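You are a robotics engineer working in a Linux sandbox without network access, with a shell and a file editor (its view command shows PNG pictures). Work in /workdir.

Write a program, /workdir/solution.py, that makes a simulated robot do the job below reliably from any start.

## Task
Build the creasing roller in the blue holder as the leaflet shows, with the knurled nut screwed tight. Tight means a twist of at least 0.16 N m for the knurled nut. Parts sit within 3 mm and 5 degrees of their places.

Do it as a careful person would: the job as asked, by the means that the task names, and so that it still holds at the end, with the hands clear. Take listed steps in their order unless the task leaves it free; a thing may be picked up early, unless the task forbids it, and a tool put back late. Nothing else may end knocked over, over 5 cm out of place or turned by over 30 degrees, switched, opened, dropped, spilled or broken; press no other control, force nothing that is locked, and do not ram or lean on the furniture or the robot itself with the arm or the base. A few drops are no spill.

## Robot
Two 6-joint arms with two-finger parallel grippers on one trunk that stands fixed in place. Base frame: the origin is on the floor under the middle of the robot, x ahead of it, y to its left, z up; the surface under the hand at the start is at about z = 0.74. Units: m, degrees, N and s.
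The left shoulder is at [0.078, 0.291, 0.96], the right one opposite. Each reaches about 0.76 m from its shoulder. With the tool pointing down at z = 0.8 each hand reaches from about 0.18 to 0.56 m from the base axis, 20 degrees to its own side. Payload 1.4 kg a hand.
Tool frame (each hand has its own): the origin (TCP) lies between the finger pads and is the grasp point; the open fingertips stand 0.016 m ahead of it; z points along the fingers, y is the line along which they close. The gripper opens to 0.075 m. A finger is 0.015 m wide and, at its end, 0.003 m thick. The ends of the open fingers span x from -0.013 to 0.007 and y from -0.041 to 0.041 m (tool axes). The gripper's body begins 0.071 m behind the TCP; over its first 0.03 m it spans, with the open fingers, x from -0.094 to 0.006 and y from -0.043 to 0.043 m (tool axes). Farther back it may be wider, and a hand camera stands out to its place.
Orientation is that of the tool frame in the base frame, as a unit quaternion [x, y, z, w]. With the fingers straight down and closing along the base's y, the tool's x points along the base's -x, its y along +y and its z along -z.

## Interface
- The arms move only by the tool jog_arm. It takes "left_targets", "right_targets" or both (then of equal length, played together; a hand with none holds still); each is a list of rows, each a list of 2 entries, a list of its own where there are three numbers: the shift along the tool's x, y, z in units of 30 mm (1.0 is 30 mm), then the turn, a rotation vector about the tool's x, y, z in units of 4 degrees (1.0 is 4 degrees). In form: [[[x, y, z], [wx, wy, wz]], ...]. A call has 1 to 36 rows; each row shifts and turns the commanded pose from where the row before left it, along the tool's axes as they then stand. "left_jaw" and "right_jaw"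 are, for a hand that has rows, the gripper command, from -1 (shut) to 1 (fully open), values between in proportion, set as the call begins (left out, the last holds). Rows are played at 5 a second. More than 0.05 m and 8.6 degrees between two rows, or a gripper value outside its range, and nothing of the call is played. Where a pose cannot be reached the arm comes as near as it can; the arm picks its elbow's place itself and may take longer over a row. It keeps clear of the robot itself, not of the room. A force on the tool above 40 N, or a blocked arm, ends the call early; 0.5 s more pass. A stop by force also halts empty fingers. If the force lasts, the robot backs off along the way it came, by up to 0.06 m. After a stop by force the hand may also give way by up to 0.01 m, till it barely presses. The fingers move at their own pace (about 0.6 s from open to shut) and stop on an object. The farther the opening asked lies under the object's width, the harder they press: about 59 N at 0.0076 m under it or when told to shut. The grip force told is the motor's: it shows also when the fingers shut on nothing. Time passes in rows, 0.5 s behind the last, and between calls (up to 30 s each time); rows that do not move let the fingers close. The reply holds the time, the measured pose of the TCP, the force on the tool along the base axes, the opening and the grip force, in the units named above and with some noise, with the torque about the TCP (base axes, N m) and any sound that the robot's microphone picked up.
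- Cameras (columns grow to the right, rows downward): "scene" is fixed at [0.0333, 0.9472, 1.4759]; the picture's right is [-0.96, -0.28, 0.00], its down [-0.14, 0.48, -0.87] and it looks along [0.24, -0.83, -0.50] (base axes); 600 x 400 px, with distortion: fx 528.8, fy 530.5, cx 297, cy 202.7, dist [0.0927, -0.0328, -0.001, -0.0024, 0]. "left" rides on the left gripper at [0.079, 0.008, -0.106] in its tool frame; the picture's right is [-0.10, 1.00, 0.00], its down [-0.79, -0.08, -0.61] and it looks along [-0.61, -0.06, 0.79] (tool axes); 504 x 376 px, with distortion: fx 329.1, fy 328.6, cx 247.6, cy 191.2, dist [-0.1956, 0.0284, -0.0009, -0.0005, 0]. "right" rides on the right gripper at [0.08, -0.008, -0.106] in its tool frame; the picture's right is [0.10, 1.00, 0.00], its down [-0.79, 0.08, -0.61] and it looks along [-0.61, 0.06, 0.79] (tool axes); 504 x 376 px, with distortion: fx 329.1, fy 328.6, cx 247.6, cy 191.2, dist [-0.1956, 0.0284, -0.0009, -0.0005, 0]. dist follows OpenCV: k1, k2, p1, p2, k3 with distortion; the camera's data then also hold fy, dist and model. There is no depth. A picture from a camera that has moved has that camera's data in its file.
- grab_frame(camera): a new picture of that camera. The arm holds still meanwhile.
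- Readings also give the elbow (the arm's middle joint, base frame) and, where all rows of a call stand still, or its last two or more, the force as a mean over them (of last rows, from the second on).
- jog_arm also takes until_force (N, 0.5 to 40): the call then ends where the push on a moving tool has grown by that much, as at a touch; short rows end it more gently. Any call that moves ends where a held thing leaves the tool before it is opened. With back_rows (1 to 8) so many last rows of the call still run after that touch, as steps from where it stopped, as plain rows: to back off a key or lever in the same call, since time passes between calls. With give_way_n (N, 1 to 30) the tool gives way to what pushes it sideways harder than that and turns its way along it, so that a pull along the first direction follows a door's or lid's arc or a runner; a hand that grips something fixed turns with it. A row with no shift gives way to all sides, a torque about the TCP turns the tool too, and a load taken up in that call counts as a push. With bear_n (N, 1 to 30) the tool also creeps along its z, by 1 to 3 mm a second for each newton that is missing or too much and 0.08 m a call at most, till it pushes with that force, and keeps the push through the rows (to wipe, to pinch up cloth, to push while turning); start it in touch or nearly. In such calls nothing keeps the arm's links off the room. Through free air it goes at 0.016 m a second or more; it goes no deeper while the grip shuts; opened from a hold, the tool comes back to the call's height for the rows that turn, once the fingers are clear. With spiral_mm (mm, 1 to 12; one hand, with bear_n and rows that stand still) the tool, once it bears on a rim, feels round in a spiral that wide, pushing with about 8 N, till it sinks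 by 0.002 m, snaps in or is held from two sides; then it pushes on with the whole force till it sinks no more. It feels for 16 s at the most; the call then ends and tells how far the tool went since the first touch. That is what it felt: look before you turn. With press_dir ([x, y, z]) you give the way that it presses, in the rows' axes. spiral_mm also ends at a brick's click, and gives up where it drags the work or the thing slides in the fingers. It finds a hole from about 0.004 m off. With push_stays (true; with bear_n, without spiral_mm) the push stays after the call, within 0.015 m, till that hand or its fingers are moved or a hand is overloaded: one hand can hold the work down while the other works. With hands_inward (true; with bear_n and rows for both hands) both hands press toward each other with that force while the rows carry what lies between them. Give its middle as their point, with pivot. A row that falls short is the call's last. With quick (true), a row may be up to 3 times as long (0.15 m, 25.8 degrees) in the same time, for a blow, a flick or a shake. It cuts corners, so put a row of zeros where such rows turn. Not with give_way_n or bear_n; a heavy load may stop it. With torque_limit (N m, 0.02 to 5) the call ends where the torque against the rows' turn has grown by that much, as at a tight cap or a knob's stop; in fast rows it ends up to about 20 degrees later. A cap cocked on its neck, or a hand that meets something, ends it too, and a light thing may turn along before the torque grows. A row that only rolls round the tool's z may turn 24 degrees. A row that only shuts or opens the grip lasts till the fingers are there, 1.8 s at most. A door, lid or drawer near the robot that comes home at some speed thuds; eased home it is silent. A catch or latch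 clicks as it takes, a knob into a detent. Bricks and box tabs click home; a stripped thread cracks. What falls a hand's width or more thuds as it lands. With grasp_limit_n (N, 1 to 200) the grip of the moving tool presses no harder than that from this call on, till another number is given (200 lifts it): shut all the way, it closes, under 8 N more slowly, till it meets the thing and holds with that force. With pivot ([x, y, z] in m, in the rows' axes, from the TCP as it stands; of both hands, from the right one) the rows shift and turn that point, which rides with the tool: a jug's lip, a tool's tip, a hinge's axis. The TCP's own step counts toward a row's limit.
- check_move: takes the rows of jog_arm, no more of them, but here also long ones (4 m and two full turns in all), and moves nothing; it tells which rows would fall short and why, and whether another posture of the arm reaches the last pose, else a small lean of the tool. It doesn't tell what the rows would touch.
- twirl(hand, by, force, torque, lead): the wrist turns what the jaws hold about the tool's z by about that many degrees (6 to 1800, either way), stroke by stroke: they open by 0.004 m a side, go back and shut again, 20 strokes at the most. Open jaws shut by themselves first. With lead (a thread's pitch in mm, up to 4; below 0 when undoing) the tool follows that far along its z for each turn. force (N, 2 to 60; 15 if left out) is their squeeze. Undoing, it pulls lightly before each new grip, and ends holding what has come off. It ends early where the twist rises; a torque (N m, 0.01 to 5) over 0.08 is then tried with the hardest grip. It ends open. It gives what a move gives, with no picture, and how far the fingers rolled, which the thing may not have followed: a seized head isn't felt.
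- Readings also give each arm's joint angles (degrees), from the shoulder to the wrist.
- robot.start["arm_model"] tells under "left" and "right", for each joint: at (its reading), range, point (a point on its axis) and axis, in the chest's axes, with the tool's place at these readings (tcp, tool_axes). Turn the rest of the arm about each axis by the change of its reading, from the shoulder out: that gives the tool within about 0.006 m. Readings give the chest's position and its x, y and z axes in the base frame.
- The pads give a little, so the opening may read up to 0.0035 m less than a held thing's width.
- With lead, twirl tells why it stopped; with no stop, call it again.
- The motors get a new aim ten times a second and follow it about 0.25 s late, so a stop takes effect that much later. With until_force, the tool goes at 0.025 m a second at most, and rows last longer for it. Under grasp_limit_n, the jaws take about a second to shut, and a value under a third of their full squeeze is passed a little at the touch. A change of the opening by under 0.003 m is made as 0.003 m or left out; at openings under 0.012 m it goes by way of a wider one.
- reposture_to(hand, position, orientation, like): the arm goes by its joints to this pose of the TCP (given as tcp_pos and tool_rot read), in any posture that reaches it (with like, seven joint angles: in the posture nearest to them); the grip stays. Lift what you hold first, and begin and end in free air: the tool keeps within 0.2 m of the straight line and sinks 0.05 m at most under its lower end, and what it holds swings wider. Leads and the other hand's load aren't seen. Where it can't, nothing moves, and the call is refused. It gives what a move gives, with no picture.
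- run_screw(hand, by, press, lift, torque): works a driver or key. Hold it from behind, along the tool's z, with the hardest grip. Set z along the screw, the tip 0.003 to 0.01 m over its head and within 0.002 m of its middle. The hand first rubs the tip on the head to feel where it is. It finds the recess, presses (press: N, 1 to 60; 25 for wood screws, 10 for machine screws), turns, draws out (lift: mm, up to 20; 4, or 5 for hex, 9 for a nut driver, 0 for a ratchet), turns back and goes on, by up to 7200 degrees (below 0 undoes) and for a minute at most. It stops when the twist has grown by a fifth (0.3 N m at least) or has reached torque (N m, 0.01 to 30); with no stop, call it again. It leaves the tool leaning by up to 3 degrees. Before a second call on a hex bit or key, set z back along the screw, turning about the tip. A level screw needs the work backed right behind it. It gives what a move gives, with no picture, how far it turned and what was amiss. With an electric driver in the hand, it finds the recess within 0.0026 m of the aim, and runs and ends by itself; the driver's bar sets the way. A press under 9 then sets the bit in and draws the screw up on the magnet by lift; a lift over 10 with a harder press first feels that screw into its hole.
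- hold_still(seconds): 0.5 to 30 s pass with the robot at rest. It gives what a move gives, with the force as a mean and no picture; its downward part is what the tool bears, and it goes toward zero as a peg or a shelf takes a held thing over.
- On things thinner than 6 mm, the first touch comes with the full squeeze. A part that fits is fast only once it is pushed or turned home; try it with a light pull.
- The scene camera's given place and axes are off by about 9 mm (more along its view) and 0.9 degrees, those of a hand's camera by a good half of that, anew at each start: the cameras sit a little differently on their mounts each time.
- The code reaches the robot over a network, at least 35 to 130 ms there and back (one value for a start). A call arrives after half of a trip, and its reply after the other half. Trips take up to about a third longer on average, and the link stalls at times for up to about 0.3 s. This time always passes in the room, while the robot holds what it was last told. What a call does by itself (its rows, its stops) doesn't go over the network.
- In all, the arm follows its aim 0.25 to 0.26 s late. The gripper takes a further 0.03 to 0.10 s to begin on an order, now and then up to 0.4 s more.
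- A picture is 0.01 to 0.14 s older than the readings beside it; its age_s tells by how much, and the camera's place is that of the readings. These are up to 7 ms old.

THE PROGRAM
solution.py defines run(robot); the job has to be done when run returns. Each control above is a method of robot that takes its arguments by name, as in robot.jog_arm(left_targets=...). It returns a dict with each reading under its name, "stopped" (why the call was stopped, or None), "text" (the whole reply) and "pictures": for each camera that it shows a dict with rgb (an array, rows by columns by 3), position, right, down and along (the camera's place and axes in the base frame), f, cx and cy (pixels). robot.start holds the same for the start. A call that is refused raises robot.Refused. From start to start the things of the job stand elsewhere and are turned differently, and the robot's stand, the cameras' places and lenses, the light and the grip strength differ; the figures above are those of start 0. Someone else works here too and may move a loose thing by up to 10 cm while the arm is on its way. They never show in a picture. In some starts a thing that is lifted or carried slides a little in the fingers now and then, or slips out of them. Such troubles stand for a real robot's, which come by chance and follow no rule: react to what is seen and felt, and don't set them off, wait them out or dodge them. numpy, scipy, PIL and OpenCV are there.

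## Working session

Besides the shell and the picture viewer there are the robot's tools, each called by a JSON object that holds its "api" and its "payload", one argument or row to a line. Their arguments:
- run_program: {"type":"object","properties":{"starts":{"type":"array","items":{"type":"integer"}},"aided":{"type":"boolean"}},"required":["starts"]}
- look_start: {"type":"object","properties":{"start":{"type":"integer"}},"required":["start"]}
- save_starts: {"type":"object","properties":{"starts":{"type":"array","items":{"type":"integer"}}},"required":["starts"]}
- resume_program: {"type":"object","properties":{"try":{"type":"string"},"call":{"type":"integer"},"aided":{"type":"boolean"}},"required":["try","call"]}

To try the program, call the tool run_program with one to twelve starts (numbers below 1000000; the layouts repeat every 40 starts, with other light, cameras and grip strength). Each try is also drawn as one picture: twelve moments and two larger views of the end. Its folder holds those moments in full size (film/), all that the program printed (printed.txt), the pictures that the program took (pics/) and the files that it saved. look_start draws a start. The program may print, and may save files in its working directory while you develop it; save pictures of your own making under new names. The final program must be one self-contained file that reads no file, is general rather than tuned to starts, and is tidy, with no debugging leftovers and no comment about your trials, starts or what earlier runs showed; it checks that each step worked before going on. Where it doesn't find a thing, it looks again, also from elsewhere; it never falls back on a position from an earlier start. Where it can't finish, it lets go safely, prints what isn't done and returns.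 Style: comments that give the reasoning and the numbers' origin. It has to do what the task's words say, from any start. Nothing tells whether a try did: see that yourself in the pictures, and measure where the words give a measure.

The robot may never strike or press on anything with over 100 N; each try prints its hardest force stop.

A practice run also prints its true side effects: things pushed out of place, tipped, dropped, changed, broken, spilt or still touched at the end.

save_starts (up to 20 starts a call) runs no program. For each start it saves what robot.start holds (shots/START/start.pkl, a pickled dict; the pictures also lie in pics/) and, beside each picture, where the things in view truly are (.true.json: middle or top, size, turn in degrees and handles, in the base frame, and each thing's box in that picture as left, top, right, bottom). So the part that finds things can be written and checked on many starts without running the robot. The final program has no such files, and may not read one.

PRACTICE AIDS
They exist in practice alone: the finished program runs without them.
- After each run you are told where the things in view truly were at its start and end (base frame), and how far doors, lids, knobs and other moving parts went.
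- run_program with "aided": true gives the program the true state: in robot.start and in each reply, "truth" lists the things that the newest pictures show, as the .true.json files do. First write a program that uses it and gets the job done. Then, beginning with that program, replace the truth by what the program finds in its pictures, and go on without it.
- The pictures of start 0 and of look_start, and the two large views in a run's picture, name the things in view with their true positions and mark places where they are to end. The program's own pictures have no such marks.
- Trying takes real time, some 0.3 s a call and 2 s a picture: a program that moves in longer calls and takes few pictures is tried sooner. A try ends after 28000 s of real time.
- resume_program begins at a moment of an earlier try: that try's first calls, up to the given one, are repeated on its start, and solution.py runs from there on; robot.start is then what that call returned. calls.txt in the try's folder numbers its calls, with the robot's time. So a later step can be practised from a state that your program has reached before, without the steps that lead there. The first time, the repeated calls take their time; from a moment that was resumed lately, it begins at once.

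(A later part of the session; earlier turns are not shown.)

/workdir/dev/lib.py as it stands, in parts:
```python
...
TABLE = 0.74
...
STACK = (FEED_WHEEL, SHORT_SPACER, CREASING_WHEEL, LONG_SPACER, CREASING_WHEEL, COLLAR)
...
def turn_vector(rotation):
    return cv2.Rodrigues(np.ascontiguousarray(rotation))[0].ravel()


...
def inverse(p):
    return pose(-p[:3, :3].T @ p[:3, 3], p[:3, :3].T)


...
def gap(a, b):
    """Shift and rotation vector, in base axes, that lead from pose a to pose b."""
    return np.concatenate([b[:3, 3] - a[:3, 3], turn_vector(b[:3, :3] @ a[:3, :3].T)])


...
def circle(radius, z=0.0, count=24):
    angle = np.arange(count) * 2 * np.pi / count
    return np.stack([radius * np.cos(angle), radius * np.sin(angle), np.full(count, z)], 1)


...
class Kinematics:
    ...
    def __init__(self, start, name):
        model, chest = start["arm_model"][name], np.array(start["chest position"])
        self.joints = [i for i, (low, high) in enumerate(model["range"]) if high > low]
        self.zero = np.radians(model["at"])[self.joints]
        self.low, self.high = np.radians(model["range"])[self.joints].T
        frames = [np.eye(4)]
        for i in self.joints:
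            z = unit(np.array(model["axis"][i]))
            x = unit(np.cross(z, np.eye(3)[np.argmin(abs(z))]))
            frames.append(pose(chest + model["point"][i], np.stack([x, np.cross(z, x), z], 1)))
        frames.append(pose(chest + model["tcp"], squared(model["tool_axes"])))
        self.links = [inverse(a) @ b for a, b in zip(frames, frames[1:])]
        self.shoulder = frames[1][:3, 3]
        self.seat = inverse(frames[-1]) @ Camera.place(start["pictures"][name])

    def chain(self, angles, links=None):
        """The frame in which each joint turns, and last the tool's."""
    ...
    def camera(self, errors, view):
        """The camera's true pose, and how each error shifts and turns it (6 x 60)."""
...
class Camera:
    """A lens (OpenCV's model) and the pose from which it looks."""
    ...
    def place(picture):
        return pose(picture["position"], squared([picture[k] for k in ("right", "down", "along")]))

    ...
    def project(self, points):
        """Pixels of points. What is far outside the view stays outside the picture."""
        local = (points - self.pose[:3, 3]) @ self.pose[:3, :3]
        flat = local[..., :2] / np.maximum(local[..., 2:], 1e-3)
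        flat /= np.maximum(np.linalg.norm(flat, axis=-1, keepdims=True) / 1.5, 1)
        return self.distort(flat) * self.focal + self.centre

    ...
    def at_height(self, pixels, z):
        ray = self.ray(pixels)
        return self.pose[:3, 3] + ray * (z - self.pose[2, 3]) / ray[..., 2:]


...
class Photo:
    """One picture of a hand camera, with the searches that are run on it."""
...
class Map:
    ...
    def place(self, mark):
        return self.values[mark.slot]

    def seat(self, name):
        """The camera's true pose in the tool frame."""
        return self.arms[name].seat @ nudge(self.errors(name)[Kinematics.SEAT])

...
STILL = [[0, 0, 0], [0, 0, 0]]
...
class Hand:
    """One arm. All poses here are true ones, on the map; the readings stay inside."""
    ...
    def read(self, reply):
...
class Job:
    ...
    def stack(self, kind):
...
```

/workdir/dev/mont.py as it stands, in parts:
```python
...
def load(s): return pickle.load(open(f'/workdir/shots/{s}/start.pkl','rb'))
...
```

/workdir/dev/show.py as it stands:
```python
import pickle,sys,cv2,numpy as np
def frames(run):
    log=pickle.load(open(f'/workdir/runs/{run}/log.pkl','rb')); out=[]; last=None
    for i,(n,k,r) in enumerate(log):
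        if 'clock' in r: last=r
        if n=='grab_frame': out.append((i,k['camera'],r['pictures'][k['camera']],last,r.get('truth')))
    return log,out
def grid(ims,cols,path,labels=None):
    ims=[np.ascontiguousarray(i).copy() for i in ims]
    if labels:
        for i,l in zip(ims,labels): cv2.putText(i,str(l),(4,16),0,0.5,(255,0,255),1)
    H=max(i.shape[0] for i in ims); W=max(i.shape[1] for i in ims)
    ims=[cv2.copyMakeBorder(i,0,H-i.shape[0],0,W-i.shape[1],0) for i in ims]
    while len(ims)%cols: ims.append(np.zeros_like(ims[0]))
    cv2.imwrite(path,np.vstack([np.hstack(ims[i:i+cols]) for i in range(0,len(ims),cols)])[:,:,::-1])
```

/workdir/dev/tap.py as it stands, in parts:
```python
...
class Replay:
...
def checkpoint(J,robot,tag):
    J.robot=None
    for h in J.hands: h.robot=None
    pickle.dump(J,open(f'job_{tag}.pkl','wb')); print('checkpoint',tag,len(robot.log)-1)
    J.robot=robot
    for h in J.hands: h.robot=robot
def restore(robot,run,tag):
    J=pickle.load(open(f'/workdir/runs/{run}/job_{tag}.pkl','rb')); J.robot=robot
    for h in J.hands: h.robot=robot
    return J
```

{"api": "resume_program", "payload": {
  "try": "014_start8",
  "call": 88,
  "aided": true
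}}

```text
start 8: the program crashed; ended at 131 s after 0 calls; force stops 0; side effects: none; picture: runs/015_start8/film.png
truly, at the start (base frame, m): steel spindle middle [0.343, 0.122, 0.824], turned -107.0 degrees; feed wheel middle [0.524, -0.101, 0.749], turned 37.0 degrees; short spacer middle [0.234, -0.164, 0.748], turned -80.0 degrees; creasing wheel middle [0.288, -0.105, 0.747], turned -173.0 degrees; long spacer middle [0.428, -0.153, 0.756], turned -128.0 degrees; creasing wheel middle [0.273, 0.009, 0.747], turned -93.0 degrees; steel collar middle [0.439, 0.024, 0.746], turned -156.0 degrees; knurled nut middle [0.315, -0.29, 0.747], turned 112.0 degrees; spindle block middle [0.343, 0.122, 0.755], turned -107.0 degrees; gusset envelope right flap middle [0.349, 0.331, 0.741], turned to -0.0 degrees (shut 90.0, open 0.0); gusset envelope right gusset middle [0.349, 0.36, 0.741], turned to -0.0 degrees (shut 90.0, open 0.0); leaflet middle [0.702, -0.095, 0.873], turned -96.0 degrees; gusset envelope middle [0.349, 0.45, 0.741], turned -90.0 degrees; gusset envelope bottom gusset middle [0.281, 0.45, 0.741], turned to 0.0 degrees (shut 90.0, open 0.0); gusset envelope bottom flap middle [0.233, 0.45, 0.741], turned to 0.0 degrees (shut 90.0, open 0.0); gusset envelope top gusset middle [0.419, 0.45, 0.741], turned to 0.0 degrees (shut 90.0, open 0.0)
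truly, at the end (base frame, m): steel spindle middle [0.387, -0.05, 0.828], turned -90.0 degrees; feed wheel middle [0.524, -0.101, 0.749], turned 37.0 degrees; short spacer middle [0.234, -0.164, 0.748], turned -80.0 degrees; creasing wheel middle [0.288, -0.105, 0.747], turned -173.0 degrees; long spacer middle [0.428, -0.153, 0.756], turned -128.0 degrees; creasing wheel middle [0.273, 0.009, 0.747], turned -93.0 degrees; steel collar middle [0.439, 0.024, 0.746], turned -156.0 degrees; knurled nut middle [0.315, -0.29, 0.747], turned 112.0 degrees; spindle block middle [0.34, 0.123, 0.755], turned -107.0 degrees; leaflet middle [0.702, -0.095, 0.873], turned -96.0 degrees; gusset envelope right flap middle [0.349, 0.331, 0.741], turned to -0.0 degrees (shut 90.0, open 0.0)
truly, parts that move: gusset envelope right flap turns from 90 (shut) to 0 (open) degrees: -0 at the start, -0 to -0 on the way, -0 at the end; gusset envelope right gusset turns from 90 (shut) to 0 (open) degrees: -0 at the start, -0 to -0 on the way, -0 at the end; gusset envelope bottom gusset turns from 90 (shut) to 0 (open) degrees: 0 at the start, 0 to 0 on the way, 0 at the end; gusset envelope bottom flap turns from 90 (shut) to 0 (open) degrees: 0 at the start, 0 to 0 on the way, 0 at the end; gusset envelope top gusset turns from 90 (shut) to 0 (open) degrees: 0 at the start, 0 to 0 on the way, 0 at the end; gusset envelope top flap turns from 90 (shut) to 0 (open) degrees: 0 at the start, 0 to 0 on the way, 0 at the end; gusset envelope tab turns from 90 (shut) to 0 (open) degrees: 0 at the start, 0 to 0 on the way, 0 at the end
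Traceback (most recent call last):
  File "solution.py", line 9, in run
    J.stack(kind); checkpoint(J,robot,str(i))
    ~~~~~~~^^^^^^
  File "/workdir/dev/lib.py", line 1365, in stack
    mark = self.find(kind)
  File "/workdir/dev/lib.py", line 1223, in find
    raise Trouble("the %s is nowhere to be seen" % kind.name)
lib.Trouble: the feed wheel is nowhere to be seen
```

```bash
cd /workdir; python3 - <<'EOF'
s=open('dev/tap.py').read()
s=s.replace("""    for h in J.hands: h.robot=robot
    return J""","""    for h in J.hands: h.robot=robot
    import lib
    K={k.name:k for k in lib.STACK+(lib.NUT,lib.HOLDER,lib.BLOCK)}
    for m in J.chart.marks: m.kind=K[m.kind.name]
    return J""")
open('dev/tap.py','w').write(s)
EOF
```

```text
(no output)
```

{"api": "resume_program", "payload": {
  "try": "014_start8",
  "call": 88,
  "aided": true
}}

```text
start 8: the program crashed; ended at 368 s after 178 calls; force stops 0; side effects: none; picture: runs/016_start8/film.png
truly, at the start (base frame, m): steel spindle middle [0.343, 0.122, 0.824], turned -107.0 degrees; feed wheel middle [0.524, -0.101, 0.749], turned 37.0 degrees; short spacer middle [0.234, -0.164, 0.748], turned -80.0 degrees; creasing wheel middle [0.288, -0.105, 0.747], turned -173.0 degrees; long spacer middle [0.428, -0.153, 0.756], turned -128.0 degrees; creasing wheel middle [0.273, 0.009, 0.747], turned -93.0 degrees; steel collar middle [0.439, 0.024, 0.746], turned -156.0 degrees; knurled nut middle [0.315, -0.29, 0.747], turned 112.0 degrees; spindle block middle [0.343, 0.122, 0.755], turned -107.0 degrees; gusset envelope right flap middle [0.349, 0.331, 0.741], turned to -0.0 degrees (shut 90.0, open 0.0); gusset envelope right gusset middle [0.349, 0.36, 0.741], turned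 to -0.0 degrees (shut 90.0, open 0.0); leaflet middle [0.702, -0.095, 0.873], turned -96.0 degrees; gusset envelope middle [0.349, 0.45, 0.741], turned -90.0 degrees; gusset envelope bottom gusset middle [0.281, 0.45, 0.741], turned to 0.0 degrees (shut 90.0, open 0.0); gusset envelope bottom flap middle [0.233, 0.45, 0.741], turned to 0.0 degrees (shut 90.0, open 0.0); gusset envelope top gusset middle [0.419, 0.45, 0.741], turned to 0.0 degrees (shut 90.0, open 0.0)
truly, at the end (base frame, m): steel spindle middle [0.387, -0.05, 0.828], turned -90.0 degrees; feed wheel middle [0.387, -0.05, 0.789], turned 53.0 degrees; short spacer middle [0.387, -0.05, 0.806], turned -42.0 degrees; creasing wheel middle [0.387, -0.05, 0.821], turned 169.0 degrees; long spacer middle [0.387, -0.05, 0.844], turned -112.0 degrees; creasing wheel middle [0.273, 0.009, 0.747], turned -93.0 degrees; steel collar middle [0.439, 0.024, 0.746], turned -156.0 degrees; knurled nut middle [0.315, -0.29, 0.747], turned 112.0 degrees; spindle block middle [0.34, 0.123, 0.755], turned -107.0 degrees; gusset envelope bottom gusset middle [0.281, 0.45, 0.741], turned to 0.0 degrees (shut 90.0, open 0.0); gusset envelope bottom flap middle [0.233, 0.45, 0.741], turned to 0.0 degrees (shut 90.0, open 0.0); gusset envelope right gusset middle [0.349, 0.36, 0.741], turned to -0.0 degrees (shut 90.0, open 0.0); gusset envelope right flap middle [0.349, 0.331, 0.741], turned to -0.0 degrees (shut 90.0, open 0.0); gusset envelope middle [0.349, 0.45, 0.741], turned -90.0 degrees; gusset envelope left gusset middle [0.349, 0.54, 0.741], turned to -0.0 degrees (shut 90.0, open 0.0); gusset envelope left flap middle [0.349, 0.569, 0.741], turned to -0.0 degrees (shut 90.0, open 0.0)
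truly, parts that move: gusset envelope right flap turns from 90 (shut) to 0 (open) degrees: -0 at the start, -0 to -0 on the way, -0 at the end; gusset envelope right gusset turns from 90 (shut) to 0 (open) degrees: -0 at the start, -0 to -0 on the way, -0 at the end; gusset envelope bottom gusset turns from 90 (shut) to 0 (open) degrees: 0 at the start, 0 to 0 on the way, 0 at the end; gusset envelope bottom flap turns from 90 (shut) to 0 (open) degrees: 0 at the start, 0 to 0 on the way, 0 at the end; gusset envelope top gusset turns from 90 (shut) to 0 (open) degrees: 0 at the start, 0 to 0 on the way, 0 at the end; gusset envelope left gusset turns from 90 (shut) to 0 (open) degrees: -0 at the start, -0 to -0 on the way, -0 at the end; gusset envelope left flap turns from 90 (shut) to 0 (open) degrees: -0 at the start, -0 to -0 on the way, -0 at the end; gusset envelope top flap turns from 90 (shut) to 0 (open) degrees: 0 at the start, 0 to 0 on the way, 0 at the end
.  ]
  held [-0.    0.01  0.  ] 6.407827703253412 0.975
  ring [-0.43 -0.98  3.51] [([0.385, -0.051, 0.916], 0)]
  aimed [-0.42 -0.06  2.61]
  past shoulder -2.257998559197949
  down 0.4134238939486057 0.07586980617599243
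  end [([0.387, -0.05, 0.806], 0)] [([0.387, -0.05, 0.828], 0)]
checkpoint 2 167
creasing wheel right 1.04842741472218 10.0
  held [-0.29  0.64 -0.38] 6.3758663645816265 1.0
  held [0.01 0.02 0.  ] 6.414497263641442 1.0
  ring [-24.09  31.97  22.36] [([0.362, -0.017, 0.935], 0), ([0.273, 0.009, 0.747], 0)]
  tip False [-0.51  0.29  0.  ]
  held [0.01 0.01 0.  ] 6.406762125982259 1.0
  ring [-0.24  0.39  3.2 ] [([0.386, -0.048, 0.915], 0), ([0.273, 0.009, 0.747], 0)]
  aimed [-0.24  0.39  3.2 ]
  past shoulder 0.04187042804648655
  down -2.4684902891485283 0.07463749491614838
  end [([0.387, -0.05, 0.821], 0), ([0.273, 0.009, 0.747], 0)] [([0.387, -0.05, 0.828], 0)]
checkpoint 3 204
long spacer right 1.000273804569935 10.0
  held [ 0.45 -0.32 -0.18] 6.461630460128775 0.825
  held [-0.01 -0.02  0.  ] 6.482363523594309 1.0
  ring [-19.57  25.82  25.91] [([0.365, -0.025, 0.95], 0)]
  tip True [-1.18 -0.99  0.  ]
  held [-0.03 -0.    0.  ] 6.456758478751313 0.975
  ring [ 0.26 -0.42  4.37] [([0.385, -0.052, 0.927], 1)]
  aimed [ 0.26 -0.42  4.37]
  held [-2.24 -0.1   1.89] 6.464299947082218 1.0
  ring [-1.27 -1.21 -0.82] [([0.385, -0.052, 0.921], 0)]
  held [-0.02 -0.03 -0.  ] 6.330346516856806 0.975
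  ring [ 0.11 -0.88  1.4 ] [([0.386, -0.051, 0.922], 1)]
  aimed [0.07 0.57 6.48]
  past shoulder -1.4829873920885195
  down -0.7678600922654821 0.07599999999999996
  end [([0.387, -0.05, 0.844], 0)] [([0.387, -0.05, 0.828], 0)]
checkpoint 4 262
creasing wheel right 1.045568578766531 10.0
Traceback (most recent call last):
  File "solution.py", line 9, in run
    J.stack(kind); checkpoint(J,robot,str(i))
    ~~~~~~~^^^^^^
  File "/workdir/dev/lib.py", line 1381, in stack
    self.travel(hand, over(0.022, kind.radius + 0.018))
                      ~~~~^^^^^^^^^^^^^^^^^^^^^^^^^^^^
  File "/workdir/dev/lib.py", line 1372, in over
    return spun(plan.place, self.tip()) @ pose((0, side, lift)) @ held.grip
                                                                  ^^^^^^^^^
AttributeError: 'NoneType' object has no attribute 'grip'
```

```bash
cd /workdir; head -24 runs/016_start8/printed.txt; python3 - <<'EOF'
import sys; sys.path.insert(0,'dev')
from show import *
log,fr=frames('016_start8'); print([f[0] for f in fr if f[0]>88])
sel=[f for f in fr if f[0]>88]
pick=[f for f in sel if f[0]>=168][:4+3]+[f for f in sel if 205<f[0]][3:6]+sel[-2:]
grid([f[2]['rgb'] for f in pick[:12]],4,'v/a.png',labels=[f[0] for f in pick])
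EOF
```

```text
feed wheel right 1.000005470132936 10.0
  held [ 0.77 -0.01 -0.6 ] 6.434675230760822 1.0
  held [ 0.01  0.04 -0.  ] 6.4697045400033435 0.975
  ring [-23.29  32.59  22.02] [([0.361, -0.017, 0.938], 0)]
  tip False [0. 0. 0.]
  held [-0.01 -0.02  0.  ] 6.43346763366072 0.95
  ring [ 0.53 -0.27  3.49] [([0.386, -0.05, 0.919], 0)]
  aimed [ 0.38 -0.2   3.35]
  past shoulder -1.0937939605568658
  down 0.00086380012342957 0.07422000034169034
  end [([0.387, -0.05, 0.789], 0)] [([0.387, -0.05, 0.828], 0)]
checkpoint 1 127
short spacer left 3.7260371911954078 14.999999999999998
  held [ 0.61  0.67 -0.18] 6.465778096952047 1.0
  held [-0.06  0.03  0.  ] 6.4234982152379985 1.0
  ring [21.83 19.32 20.76] [([0.408, -0.029, 0.933], 1)]
  tip True [-0.51  0.29  0.  ]
  held [-0.    0.01  0.  ] 6.407827703253412 0.975
  ring [-0.43 -0.98  3.51] [([0.385, -0.051, 0.916], 0)]
  aimed [-0.42 -0.06  2.61]
  past shoulder -2.257998559197949
  down 0.4134238939486057 0.07586980617599243
  end [([0.387, -0.05, 0.806], 0)] [([0.387, -0.05, 0.828], 0)]
checkpoint 2 167
[92, 94, 99, 102, 109, 127, 131, 133, 138, 141, 147, 167, 171, 173, 178, 181, 186, 204, 207, 209, 215, 218, 224, 232, 238, 262, 265]
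```

View /workdir/v/a.png

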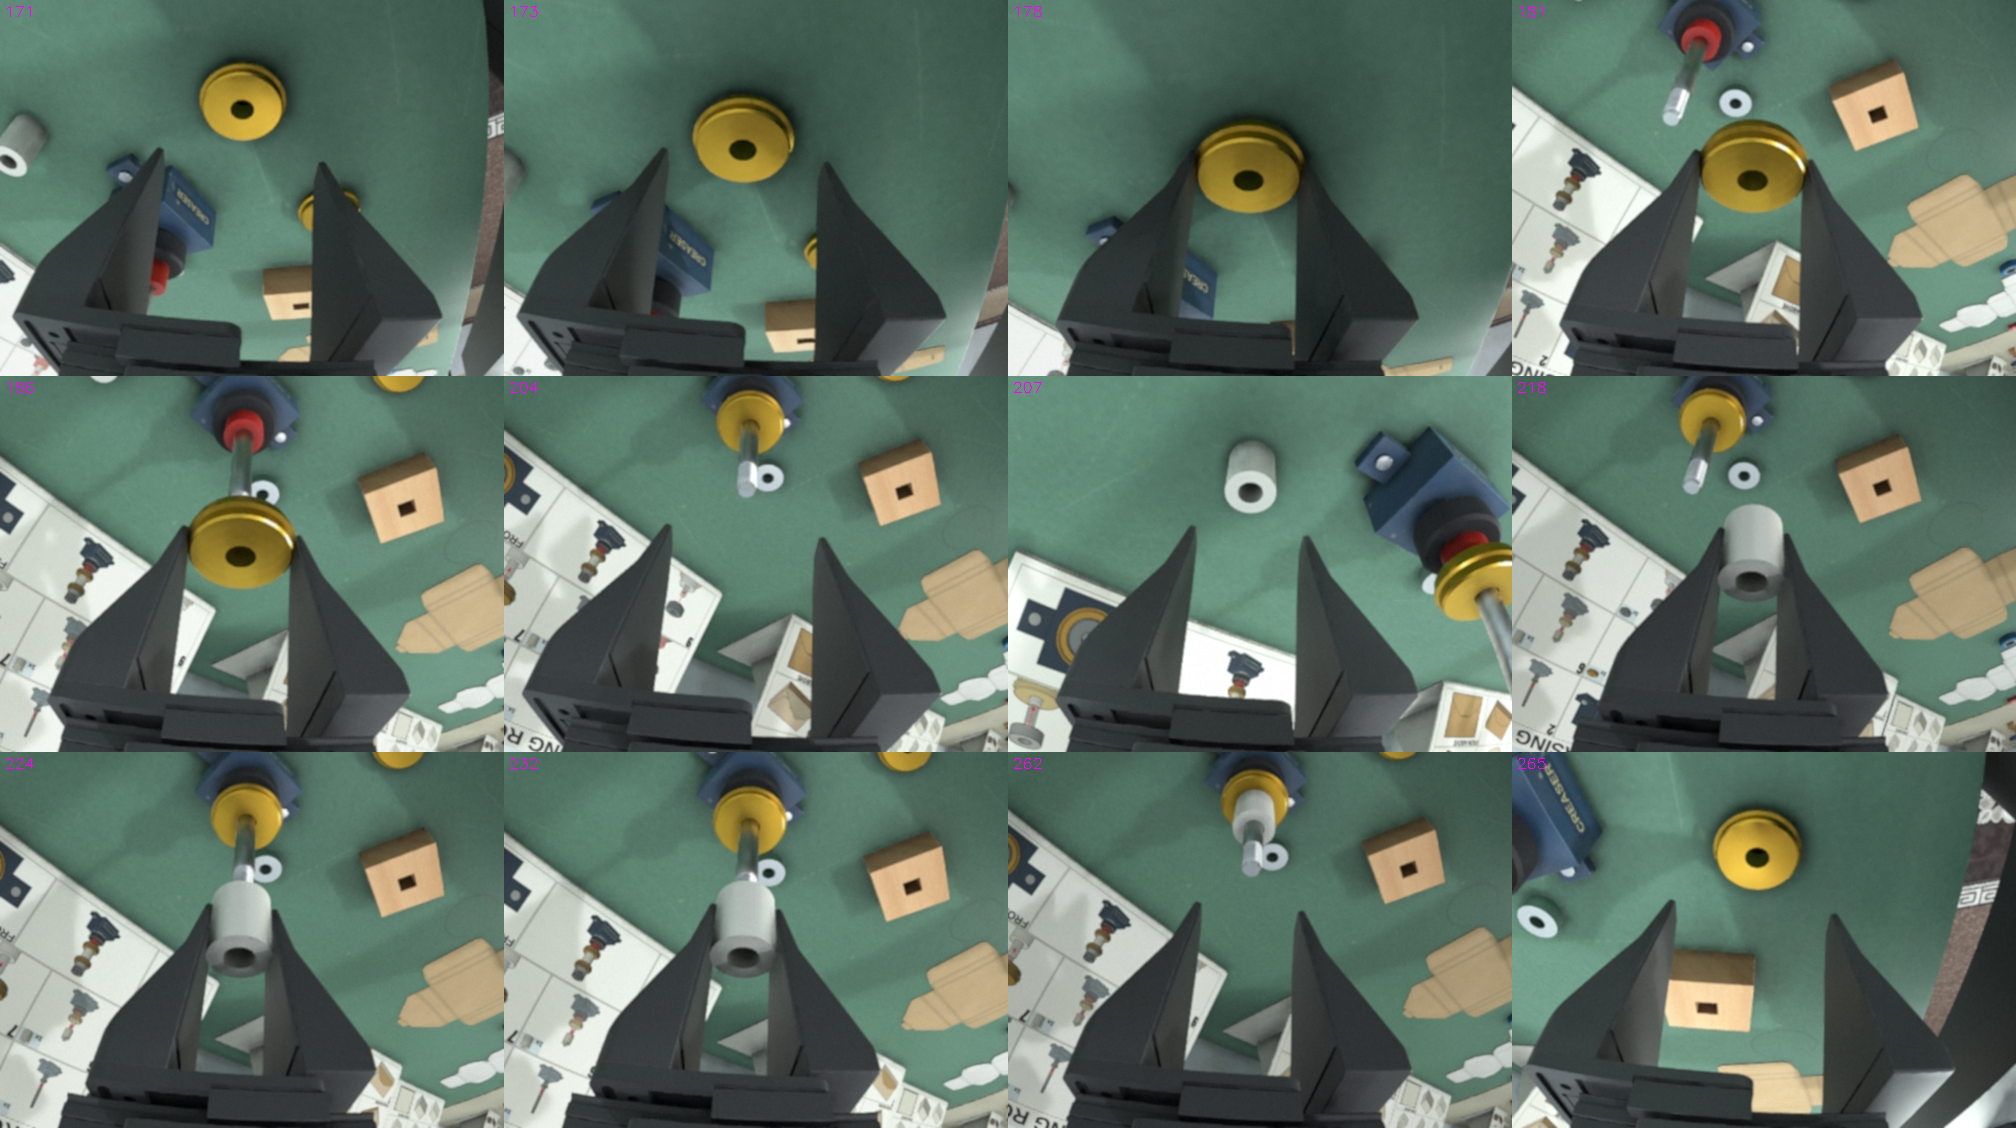

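```bash
cd /workdir/dev; cat > t_r2.py <<'EOF'
import lib
from lib import *
from tap import *
from show import grid
robot=Replay('016_start8'); robot.log=robot.all[:89]
J=restore(robot,'014_start8','0'); J.tip_shift=np.zeros(3)
H={h.name:h for h in J.hands}; ims=[]
orig=Photo.fit; last={}
def fit(s,*a,**k): last['f']=orig(s,*a,**k); return last['f']
Photo.fit=fit
oadd=Map.add
def add(s,view,photo,sightings):
    n=len(s.marks); pre=[(x.kind.name,min((np.linalg.norm(s.place(m)[:2]-view.camera.at_height(x.middle,TABLE+x.kind.height)[:2])*1e3 for m in s.marks if m.kind is x.kind and not m.gone),default=99)) for x in sightings]
    oadd(s,view,photo,sightings)
    h=H[view.name]; d=gap(h.arm.chain(h.angles)[6],h.arm.chain(view.angles)[6])
    print(len(robot.log)-1,view.name,'pic-read',d[:3]*1e3,np.degrees(d[3:]),'slack',np.degrees(view.slack),[(a[:6],round(b,1)) for a,b in pre],'NEW' if len(s.marks)>n else '')
Map.add=add
oft=find_tip
def ft(ph,place):
    r=oft(ph,place); f=last['f']; print('    tipfit',f.values*1e3,f.support,f.good[10:30].sum())
    im=robot.log[-1][2]['pictures']; im=list(im.values())[0]['rgb']; a=ph.camera.project(place).round().astype(int)-(30,40)
    cr=cv2.resize(im[a[1]:a[1]+60,a[0]:a[0]+60],None,fx=8,fy=8,interpolation=cv2.INTER_CUBIC)
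    for p,ok in zip(f.pixels,f.good): cv2.circle(cr,tuple(((p-a+0.5)*8).round().astype(int)),2,(255,255,0) if ok else (255,0,0),-1)
    ims.append(cr); return r
lib.find_tip=ft; lib.note=lambda *a:None
try:
    for kind in STACK: J.stack(kind)
except BaseException as e: print(repr(e))
grid(ims,4,'/workdir/v/a.png')
print(robot.all[265][2]['pictures']['right']['right'],robot.all[265][2]['pictures']['right']['position'])
EOF
python3 t_r2.py
```

```text
92 right pic-read [ 0.03 -0.3   0.56] [ 0.07 -0.06 -0.  ] slack [ 0.01  0.    0.    0.   -0.    0.  ] [('feed w', np.float64(0.7))] 
94 right pic-read [-0.42  0.2   0.37] [-0.01 -0.05 -0.03] slack [-0.02  0.    0.    0.    0.01 -0.  ] [('feed w', np.float64(0.6))] 
99 right pic-read [-0.42  0.11  0.61] [ 0.05 -0.01  0.08] slack [-0.02  0.    0.    0.    0.01 -0.  ] [] 
102 right pic-read [-1.05  0.87  0.6 ] [-0.01 -0.04  0.15] slack [-0.04  0.05 -0.   -0.04  0.    0.06] [('holder', np.float64(0.9)), ('spindl', np.float64(2.3)), ('steel ', np.float64(1.1))] 
    tipfit [-0.54 -1.46] 0.525 12
109 right pic-read [-0.43  0.27  0.69] [-0.01  0.02 -0.08] slack [-0.03  0.01 -0.   -0.02  0.02  0.04] [('holder', np.float64(0.1)), ('spindl', np.float64(1.3))] 
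127 right pic-read [-1.27  0.8   0.54] [-0.06 -0.03  0.02] slack [-0.09  0.01 -0.02 -0.03  0.06  0.01] [('spindl', np.float64(2.1)), ('steel ', np.float64(0.7))] 
131 left pic-read [-0.75  0.55 -0.06] [-0.03  0.02 -0.02] slack [ 0.  0.  0.  0. -0.  0.] [('short ', np.float64(0.2))] 
133 left pic-read [-0.9   1.04 -0.54] [ 0.05  0.07 -0.16] slack [-0.02  0.    0.    0.    0.01 -0.02] [('short ', np.float64(0.5)), ('creasi', np.float64(0.7))] 
138 left pic-read [-0.37  0.41  0.17] [ 0.13 -0.03 -0.07] slack [-0.04  0.01  0.01  0.01  0.01 -0.  ] [('creasi', np.float64(0.6))] 
141 left pic-read [-0.63  0.26 -0.64] [0.01 0.05 0.03] slack [-0.09  0.01  0.01 -0.    0.06  0.01] [('creasi', np.float64(1.9)), ('knurle', np.float64(2.8))] 
    tipfit [-0.51  0.29] 0.8 16
147 left pic-read [-0.57 -0.12 -0.07] [-0.01 -0.06 -0.07] slack [ 0.    0.01  0.01  0.01 -0.01 -0.  ] [('knurle', np.float64(1.8)), ('long s', np.float64(1.4))] 
167 left pic-read [-0.74 -0.06 -0.1 ] [ 0.05  0.07 -0.  ] slack [-0.05 -0.01 -0.01 -0.01  0.02  0.01] [('knurle', np.float64(1.3)), ('long s', np.float64(1.2))] 
171 right pic-read [-0.78  0.19  0.46] [ 0.02  0.   -0.06] slack [ 0.   -0.    0.01  0.   -0.   -0.01] [('spindl', np.float64(1.6)), ('creasi', np.float64(1.9))] 
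173 right pic-read [-0.41  0.04  0.53] [ 0.02 -0.05  0.08] slack [ 0.04 -0.01 -0.    0.   -0.03  0.01] [('creasi', np.float64(0.9))] 
178 right pic-read [-0.64  0.3   0.4 ] [ 0.02 -0.08 -0.07] slack [ 0.04 -0.01 -0.    0.   -0.03  0.01] [] 
181 right pic-read [-0.09  0.26  0.59] [ 0.07  0.06 -0.1 ] slack [-0.06  0.01  0.01  0.    0.05 -0.  ] [('spindl', np.float64(1.4))] 
    tipfit [-0.2  -1.68] 0.625 12
186 right pic-read [-0.26  0.19  0.3 ] [ 0.03 -0.07  0.06] slack [-0.    0.01 -0.   -0.02 -0.01  0.03] [('holder', np.float64(1.1)), ('spindl', np.float64(0.9))] 
204 right pic-read [-0.48  0.06  0.28] [ 0.   -0.02 -0.02] slack [-0.05  0.01 -0.   -0.01  0.02  0.02] [('spindl', np.float64(1.0)), ('steel ', np.float64(0.4))] 
207 right pic-read [ 0.27 -0.34  0.38] [-0.03 -0.05 -0.09] slack [-0.01 -0.01  0.03  0.04  0.04 -0.07] [('holder', np.float64(1.9)), ('long s', np.float64(1.4))] 
209 right pic-read [-0.28  0.27  0.52] [-0.03 -0.02  0.03] slack [ 0.03 -0.01  0.    0.   -0.   -0.01] [('holder', np.float64(0.8)), ('long s', np.float64(0.8))] 
215 right pic-read [-0.33  0.25  0.18] [ 0.02 -0.02 -0.13] slack [-0.04  0.01 -0.   -0.01  0.02  0.  ] [('holder', np.float64(1.0))] 
218 right pic-read [ 0.08 -0.06  0.68] [ 0.08 -0.08 -0.07] slack [ 0.03 -0.02 -0.02 -0.02 -0.03  0.01] [('spindl', np.float64(1.1)), ('steel ', np.float64(1.5))] 
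    tipfit [-0.68 -1.28] 0.775 13
224 right pic-read [-0.46  0.33  0.25] [-0.02 -0.01  0.04] slack [ 0.   -0.02 -0.02 -0.02 -0.04  0.04] [('holder', np.float64(0.2)), ('spindl', np.float64(0.7)), ('steel ', np.float64(0.6))] 
232 right pic-read [-0.2  -0.06  0.84] [ 0.03 -0.09  0.  ] slack [ 0.  0.  0.  0.  0. -0.] [('spindl', np.float64(1.0))] 
238 right pic-read [-0.53  0.41  0.61] [-0.01 -0.06 -0.04] slack [-0.03  0.03  0.01 -0.01  0.01  0.03] [('holder', np.float64(0.4)), ('spindl', np.float64(0.9)), ('steel ', np.float64(0.7))] 
262 right pic-read [-0.45 -0.68  0.65] [ 0.02 -0.   -0.17] slack [-0.02  0.01 -0.01 -0.02  0.01  0.01] [('holder', np.float64(0.4)), ('spindl', np.float64(0.5))] 
265 right pic-read [-0.06 -0.57  0.45] [ 0.04 -0.06 -0.18] slack [ 0.02  0.   -0.06 -0.03  0.01 -0.02] [('holder', np.float64(2.4)), ('spindl', np.float64(1.1)), ('creasi', np.float64(1.5)), ('steel ', np.float64(2.2))] NEW
AttributeError("'NoneType' object has no attribute 'grip'")
[-0.98  0.22 -0.  ] [ 0.24 -0.08  0.9 ]
```

View /workdir/v/a.png

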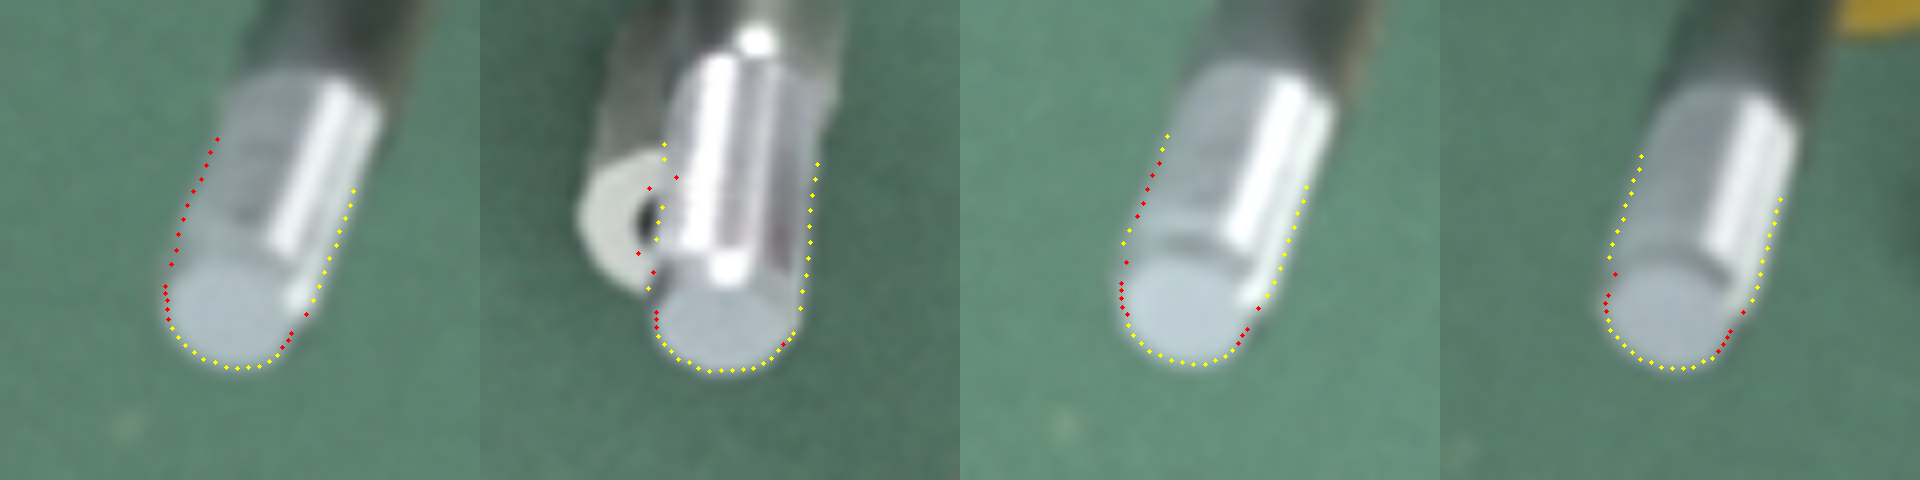

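```bash
cd /workdir/dev; python3 - <<'EOF'
import pickle,numpy as np,json
log=pickle.load(open('/workdir/runs/016_start8/log.pkl','rb'))
for i in (0,102,127,262):
    r=log[i][2]; p=r['pictures']['right']; print(i,{k:(v.tolist() if hasattr(v,'tolist') else v) for k,v in p.items() if k!='rgb'}); 
    if i: print('   ',log[i-1][2]['right_tcp_pos'],log[i-1][2]['right_tool_rot'],[k for k in r], r['text'][:300])
s=log[0][2]; print(s['arm_model']['right']['tcp'],s['arm_model']['right']['tool_axes'],s['arm_model']['right']['at'],s['chest position'],s['right_tcp_pos'],s['right_tool_rot'])
print(log[101][2]['pictures'].keys())
EOF
cat /workdir/runs/016_start8/pics/$(ls /workdir/runs/016_start8/pics | grep json | tail -1)
```

```text
0 {'position': [0.2704, -0.2476, 1.0735], 'right': [-0.0962, 0.9954, 0.0065], 'down': [0.785, 0.0719, 0.6152], 'along': [0.612, 0.0643, -0.7882], 'f': 329.1, 'cx': 247.6, 'cy': 191.2, 'fy': 328.6, 'dist': [-0.1956, 0.0284, -0.0009, -0.0005, 0.0], 'model': 'radial', 'age_s': 0.113}
102 {'position': [0.2838, -0.0797, 1.0354], 'right': [-0.694, 0.7198, 0.0168], 'down': [0.4612, 0.4266, 0.778], 'along': [0.5528, 0.5477, -0.6281], 'f': 329.1, 'cx': 247.6, 'cy': 191.2, 'fy': 328.6, 'dist': [-0.1956, 0.0284, -0.0009, -0.0005, 0.0], 'model': 'radial', 'age_s': 0.108}
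    [0.3575, -0.0079, 0.9494] [-0.324, 0.939, 0.056, 0.102] ['stopped', 'text', 'taken', 'truth', 'pictures'] taken
127 {'position': [0.3105, -0.1142, 1.0404], 'right': [-0.6982, 0.7158, 0.0136], 'down': [0.4579, 0.4319, 0.7771], 'along': [0.5504, 0.5488, -0.6292], 'f': 329.1, 'cx': 247.6, 'cy': 191.2, 'fy': 328.6, 'dist': [-0.1956, 0.0284, -0.0009, -0.0005, 0.0], 'model': 'radial', 'age_s': 0.108}
    [0.3841, -0.0422, 0.9543] [-0.328, 0.938, 0.055, 0.102] ['stopped', 'text', 'taken', 'truth', 'pictures'] taken
262 {'position': [0.312, -0.1151, 1.0434], 'right': [-0.6946, 0.7192, 0.0177], 'down': [0.4648, 0.4299, 0.774], 'along': [0.5491, 0.5458, -0.6329], 'f': 329.1, 'cx': 247.6, 'cy': 191.2, 'fy': 328.6, 'dist': [-0.1956, 0.0284, -0.0009, -0.0005, 0.0], 'model': 'radial', 'age_s': 0.102}
    [0.3846, -0.042, 0.9567] [-0.327, 0.938, 0.055, 0.099] ['stopped', 'text', 'taken', 'truth', 'pictures'] taken
[0.3507, -0.2386, 0.0069] [[-1.0, 0.0016, -0.0035], [0.0016, 1.0, 0.006], [0.0036, 0.006, -1.0]] [10.24, 14.72, 0.0, 90.86, 74.16, 89.7, 10.33] [-0.0001, -0.0001, 0.9601] [0.3508, -0.2386, 0.9669] [0.001, 1.0, 0.003, 0.002]
dict_keys([])
{"position": [0.2435, -0.0787, 0.8996], "right": [-0.9762, 0.2168, -0.0028], "down": [0.1325, 0.6065, 0.7841], "along": [0.1717, 0.7649, -0.6207], "f": 329.1, "cx": 247.6, "cy": 191.2, "fy": 328.6, "dist": [-0.1956, 0.0284, -0.0009, -0.0005, 0], "model": "radial", "age_s": 0.109}
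```

```bash
cd /workdir/dev; cat > t_seat.py <<'EOF'
from lib import *
from tap import *
import glob
for run in ('016_start8',)+tuple(sys.argv[1:]):
    log=pickle.load(open(f'/workdir/runs/{run}/log.pkl','rb')); start=log[0][2]; ch=Map(start)
    class R: pass
    r=R(); r.start=start
    for name in ('left','right'):
        h=Hand(r,name,ch); D=[]
        print(name,'seat',h.arm.seat[:3,3]*1e3,'start reading vs model',gap(h.arm.chain(h.arm.zero)[6],h.arm.chain(h.angles)[6])[:3]*1e3)
        for i,(f,k,rep) in enumerate(log):
            if 'clock' in rep: h.read(rep); last=k
            if f=='grab_frame' and k['camera']==name:
                t=h.arm.chain(h.angles)[6]; c=Camera.place(rep['pictures'][name])@inverse(h.arm.seat); d=inverse(t)@c
                D.append(np.r_[d[:3,3]*1e3,np.degrees(turn_vector(d[:3,:3])),name+'_jaw' in last,i])
        D=np.array(D); print('  mean',D.mean(0)[:6],'std',D.std(0)[:6]); print(D[D[:,6]>0])
        print(D[:8])
EOF
python3 t_seat.py
```

```text
left seat [  79.34    8.35 -105.94] start reading vs model [ 0.2  0.1 -0.2]
  mean [ 0.34 -0.43 -0.05  0.03  0.03  0.01] std [0.38 0.27 0.21 0.06 0.07 0.06]
[[  0.69  -0.3   -0.15   0.03   0.12  -0.02   1.    42.  ]
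 [  0.34  -0.35  -0.3   -0.01   0.12   0.09   1.   138.  ]]
[[ 0.47 -0.14  0.    0.05 -0.02  0.01  0.    3.  ]
 [ 0.25 -0.31  0.09  0.01  0.02  0.    0.    5.  ]
 [ 0.72 -0.91  0.01  0.12  0.19  0.04  0.    7.  ]
 [ 0.31 -0.57 -0.14  0.02  0.04  0.01  0.    9.  ]
 [-0.18 -0.49 -0.02  0.   -0.09 -0.01  0.   11.  ]
 [-0.52 -0.44 -0.55  0.1  -0.09  0.01  0.   13.  ]
 [-0.56 -0.75 -0.19  0.13 -0.03 -0.08  0.   15.  ]
 [ 0.19 -0.74 -0.07  0.16  0.09  0.1   0.   34.  ]]
right seat [  79.81   -8.39 -106.84] start reading vs model [ 0.2  0.1 -0.1]
  mean [ 0.05  0.32 -0.49  0.04 -0.02  0.02] std [0.3  0.45 0.18 0.05 0.04 0.08]
[[  0.18   0.29  -0.66  -0.06  -0.02  -0.07   1.    99.  ]
 [  0.     0.72  -0.39   0.07  -0.06   0.06   1.   178.  ]
 [  0.17   0.37  -0.21   0.02  -0.04   0.13   1.   215.  ]]
[[-0.02  0.46 -0.09  0.04 -0.   -0.06  0.   18.  ]
 [ 0.05  0.22 -0.57  0.1   0.05  0.01  0.   20.  ]
 [ 0.12  0.41 -0.45  0.11 -0.03 -0.02  0.   22.  ]
 [ 0.76  0.71 -0.27  0.08 -0.08  0.01  0.   24.  ]
 [-0.42 -0.41 -0.23  0.19 -0.01  0.16  0.   26.  ]
 [-0.4   0.02 -0.31  0.06  0.05  0.14  0.   28.  ]
 [-0.73 -0.34 -0.63  0.12  0.08 -0.02  0.   30.  ]
 [-0.03 -0.27 -0.57 -0.04 -0.09  0.01  0.   92.  ]]
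```

```bash
cd /workdir; cat > solution.py <<'EOF'
import sys; sys.path.insert(0,'/workdir/dev')
from lib import *
from tap import *
def run(robot):
    Z=STILL; z=lambda mm:[[0,0,mm/30],[0,0,0]]; y=lambda mm:[[0,mm/30,0],[0,0,0]]
    r=robot.jog_arm(left_targets=[z(-20)]*4+[Z]*10)
    for i in range(6):
        p=robot.grab_frame(camera='left')['pictures']['left']; print(p['position'],p['along'],p['right'],p['age_s'])
    for i in range(3):
        r=robot.hold_still(seconds=0.5); print(r['left_tcp_pos'],r['left_tool_rot'])
    for tag,mk in (('3mm',lambda s:[z(1.5*s)]*2),('fast',lambda s:[y(25*s)]*2+[z(10*s)])):
      for n in (0,1,2,4):
        D=[]
        for s in (1,-1,1,-1):
            a=robot.jog_arm(left_targets=mk(s)+[Z]*n); b=robot.hold_still(seconds=0.5)
            D.append(np.linalg.norm(np.subtract(a['left_tcp_pos'],b['left_tcp_pos']))*1e3)
        print(tag,n,np.array(D))
EOF
```

```text
(no output)
```

{"api": "resume_program", "payload": {
  "try": "014_start8",
  "call": 88
}}

```text
start 8: the program ran to its end; ended at 222 s after 74 calls; force stops 0; side effects: none; picture: runs/017_start8/film.png
truly, at the start (base frame, m): steel spindle middle [0.343, 0.122, 0.824], turned -107.0 degrees; feed wheel middle [0.524, -0.101, 0.749], turned 37.0 degrees; short spacer middle [0.234, -0.164, 0.748], turned -80.0 degrees; creasing wheel middle [0.288, -0.105, 0.747], turned -173.0 degrees; long spacer middle [0.428, -0.153, 0.756], turned -128.0 degrees; creasing wheel middle [0.273, 0.009, 0.747], turned -93.0 degrees; steel collar middle [0.439, 0.024, 0.746], turned -156.0 degrees; knurled nut middle [0.315, -0.29, 0.747], turned 112.0 degrees; spindle block middle [0.343, 0.122, 0.755], turned -107.0 degrees; gusset envelope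 right flap middle [0.349, 0.331, 0.741], turned to -0.0 degrees (shut 90.0, open 0.0); gusset envelope right gusset middle [0.349, 0.36, 0.741], turned to -0.0 degrees (shut 90.0, open 0.0); leaflet middle [0.702, -0.095, 0.873], turned -96.0 degrees; gusset envelope middle [0.349, 0.45, 0.741], turned -90.0 degrees; gusset envelope bottom gusset middle [0.281, 0.45, 0.741], turned to 0.0 degrees (shut 90.0, open 0.0); gusset envelope bottom flap middle [0.233, 0.45, 0.741], turned to 0.0 degrees (shut 90.0, open 0.0); gusset envelope top gusset middle [0.419, 0.45, 0.741], turned to 0.0 degrees (shut 90.0, open 0.0)
truly, at the end (base frame, m): steel spindle middle [0.387, -0.05, 0.828], turned -90.0 degrees; feed wheel middle [0.524, -0.101, 0.749], turned 37.0 degrees; short spacer middle [0.234, -0.164, 0.748], turned -80.0 degrees; creasing wheel middle [0.288, -0.105, 0.747], turned -173.0 degrees; long spacer middle [0.428, -0.153, 0.756], turned -128.0 degrees; creasing wheel middle [0.273, 0.009, 0.747], turned -93.0 degrees; steel collar middle [0.439, 0.024, 0.746], turned -156.0 degrees; knurled nut middle [0.315, -0.29, 0.747], turned 112.0 degrees; spindle block middle [0.34, 0.123, 0.755], turned -107.0 degrees; leaflet middle [0.702, -0.095, 0.873], turned -96.0 degrees; gusset envelope right flap middle [0.349, 0.331, 0.741], turned to -0.0 degrees (shut 90.0, open 0.0)
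truly, parts that move: gusset envelope right flap turns from 90 (shut) to 0 (open) degrees: -0 at the start, -0 to -0 on the way, -0 at the end; gusset envelope right gusset turns from 90 (shut) to 0 (open) degrees: -0 at the start, -0 to -0 on the way, -0 at the end; gusset envelope bottom gusset turns from 90 (shut) to 0 (open) degrees: 0 at the start, 0 to 0 on the way, 0 at the end; gusset envelope bottom flap turns from 90 (shut) to 0 (open) degrees: 0 at the start, 0 to 0 on the way, 0 at the end; gusset envelope top gusset turns from 90 (shut) to 0 (open) degrees: 0 at the start, 0 to 0 on the way, 0 at the end
[0.24 0.05 1.04] [ 0.64 -0.5  -0.59] [0.64 0.77 0.04] 0.092
[0.24 0.05 1.04] [ 0.64 -0.5  -0.59] [0.64 0.77 0.04] 0.088
[0.24 0.05 1.04] [ 0.64 -0.5  -0.59] [0.64 0.77 0.04] 0.108
[0.24 0.05 1.04] [ 0.64 -0.5  -0.59] [0.64 0.77 0.04] 0.104
[0.24 0.05 1.04] [ 0.64 -0.5  -0.59] [0.64 0.77 0.04] 0.1
[0.24 0.05 1.04] [ 0.64 -0.5  -0.59] [0.64 0.77 0.04] 0.097
[0.3218, -0.0192, 0.9605] [0.292, 0.946, -0.037, 0.137]
[0.3218, -0.0192, 0.9605] [0.292, 0.946, -0.037, 0.137]
[0.3218, -0.0192, 0.9606] [0.292, 0.946, -0.037, 0.137]
3mm 0 [0.14 0.1  0.1  0.  ]
3mm 1 [0.1 0.  0.  0.1]
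3mm 2 [0.   0.14 0.   0.14]
3mm 4 [0.   0.14 0.   0.  ]
fast 0 [0.1  0.54 0.41 0.1 ]
fast 1 [0.  0.  0.1 0.1]
fast 2 [0.1 0.  0.2 0.1]
fast 4 [0.  0.  0.1 0.1]
```

```bash
cd /workdir/runs/017_start8/pics; for f in $(ls *.json | tail -6); do cut -c1-135 $f; echo; done
```

```text
{"position": [0.2381, 0.0469, 1.0398], "right": [0.6367, 0.7702, 0.0379], "down": [0.4353, -0.3995, 0.8068], "along": [0.6365, -0.4972,

{"position": [0.2381, 0.0469, 1.0398], "right": [0.6367, 0.7702, 0.0379], "down": [0.4353, -0.3995, 0.8068], "along": [0.6365, -0.4972,

{"position": [0.2381, 0.0469, 1.0398], "right": [0.6367, 0.7702, 0.0379], "down": [0.4353, -0.3995, 0.8068], "along": [0.6365, -0.4972,

{"position": [0.2381, 0.0469, 1.0398], "right": [0.6367, 0.7702, 0.0379], "down": [0.4353, -0.3995, 0.8069], "along": [0.6365, -0.4972,

{"position": [0.2381, 0.0469, 1.0398], "right": [0.6367, 0.7702, 0.0379], "down": [0.4353, -0.3995, 0.8069], "along": [0.6365, -0.4972,

{"position": [0.2381, 0.0469, 1.0398], "right": [0.6367, 0.7702, 0.0379], "down": [0.4353, -0.3995, 0.8069], "along": [0.6365, -0.4972,
```

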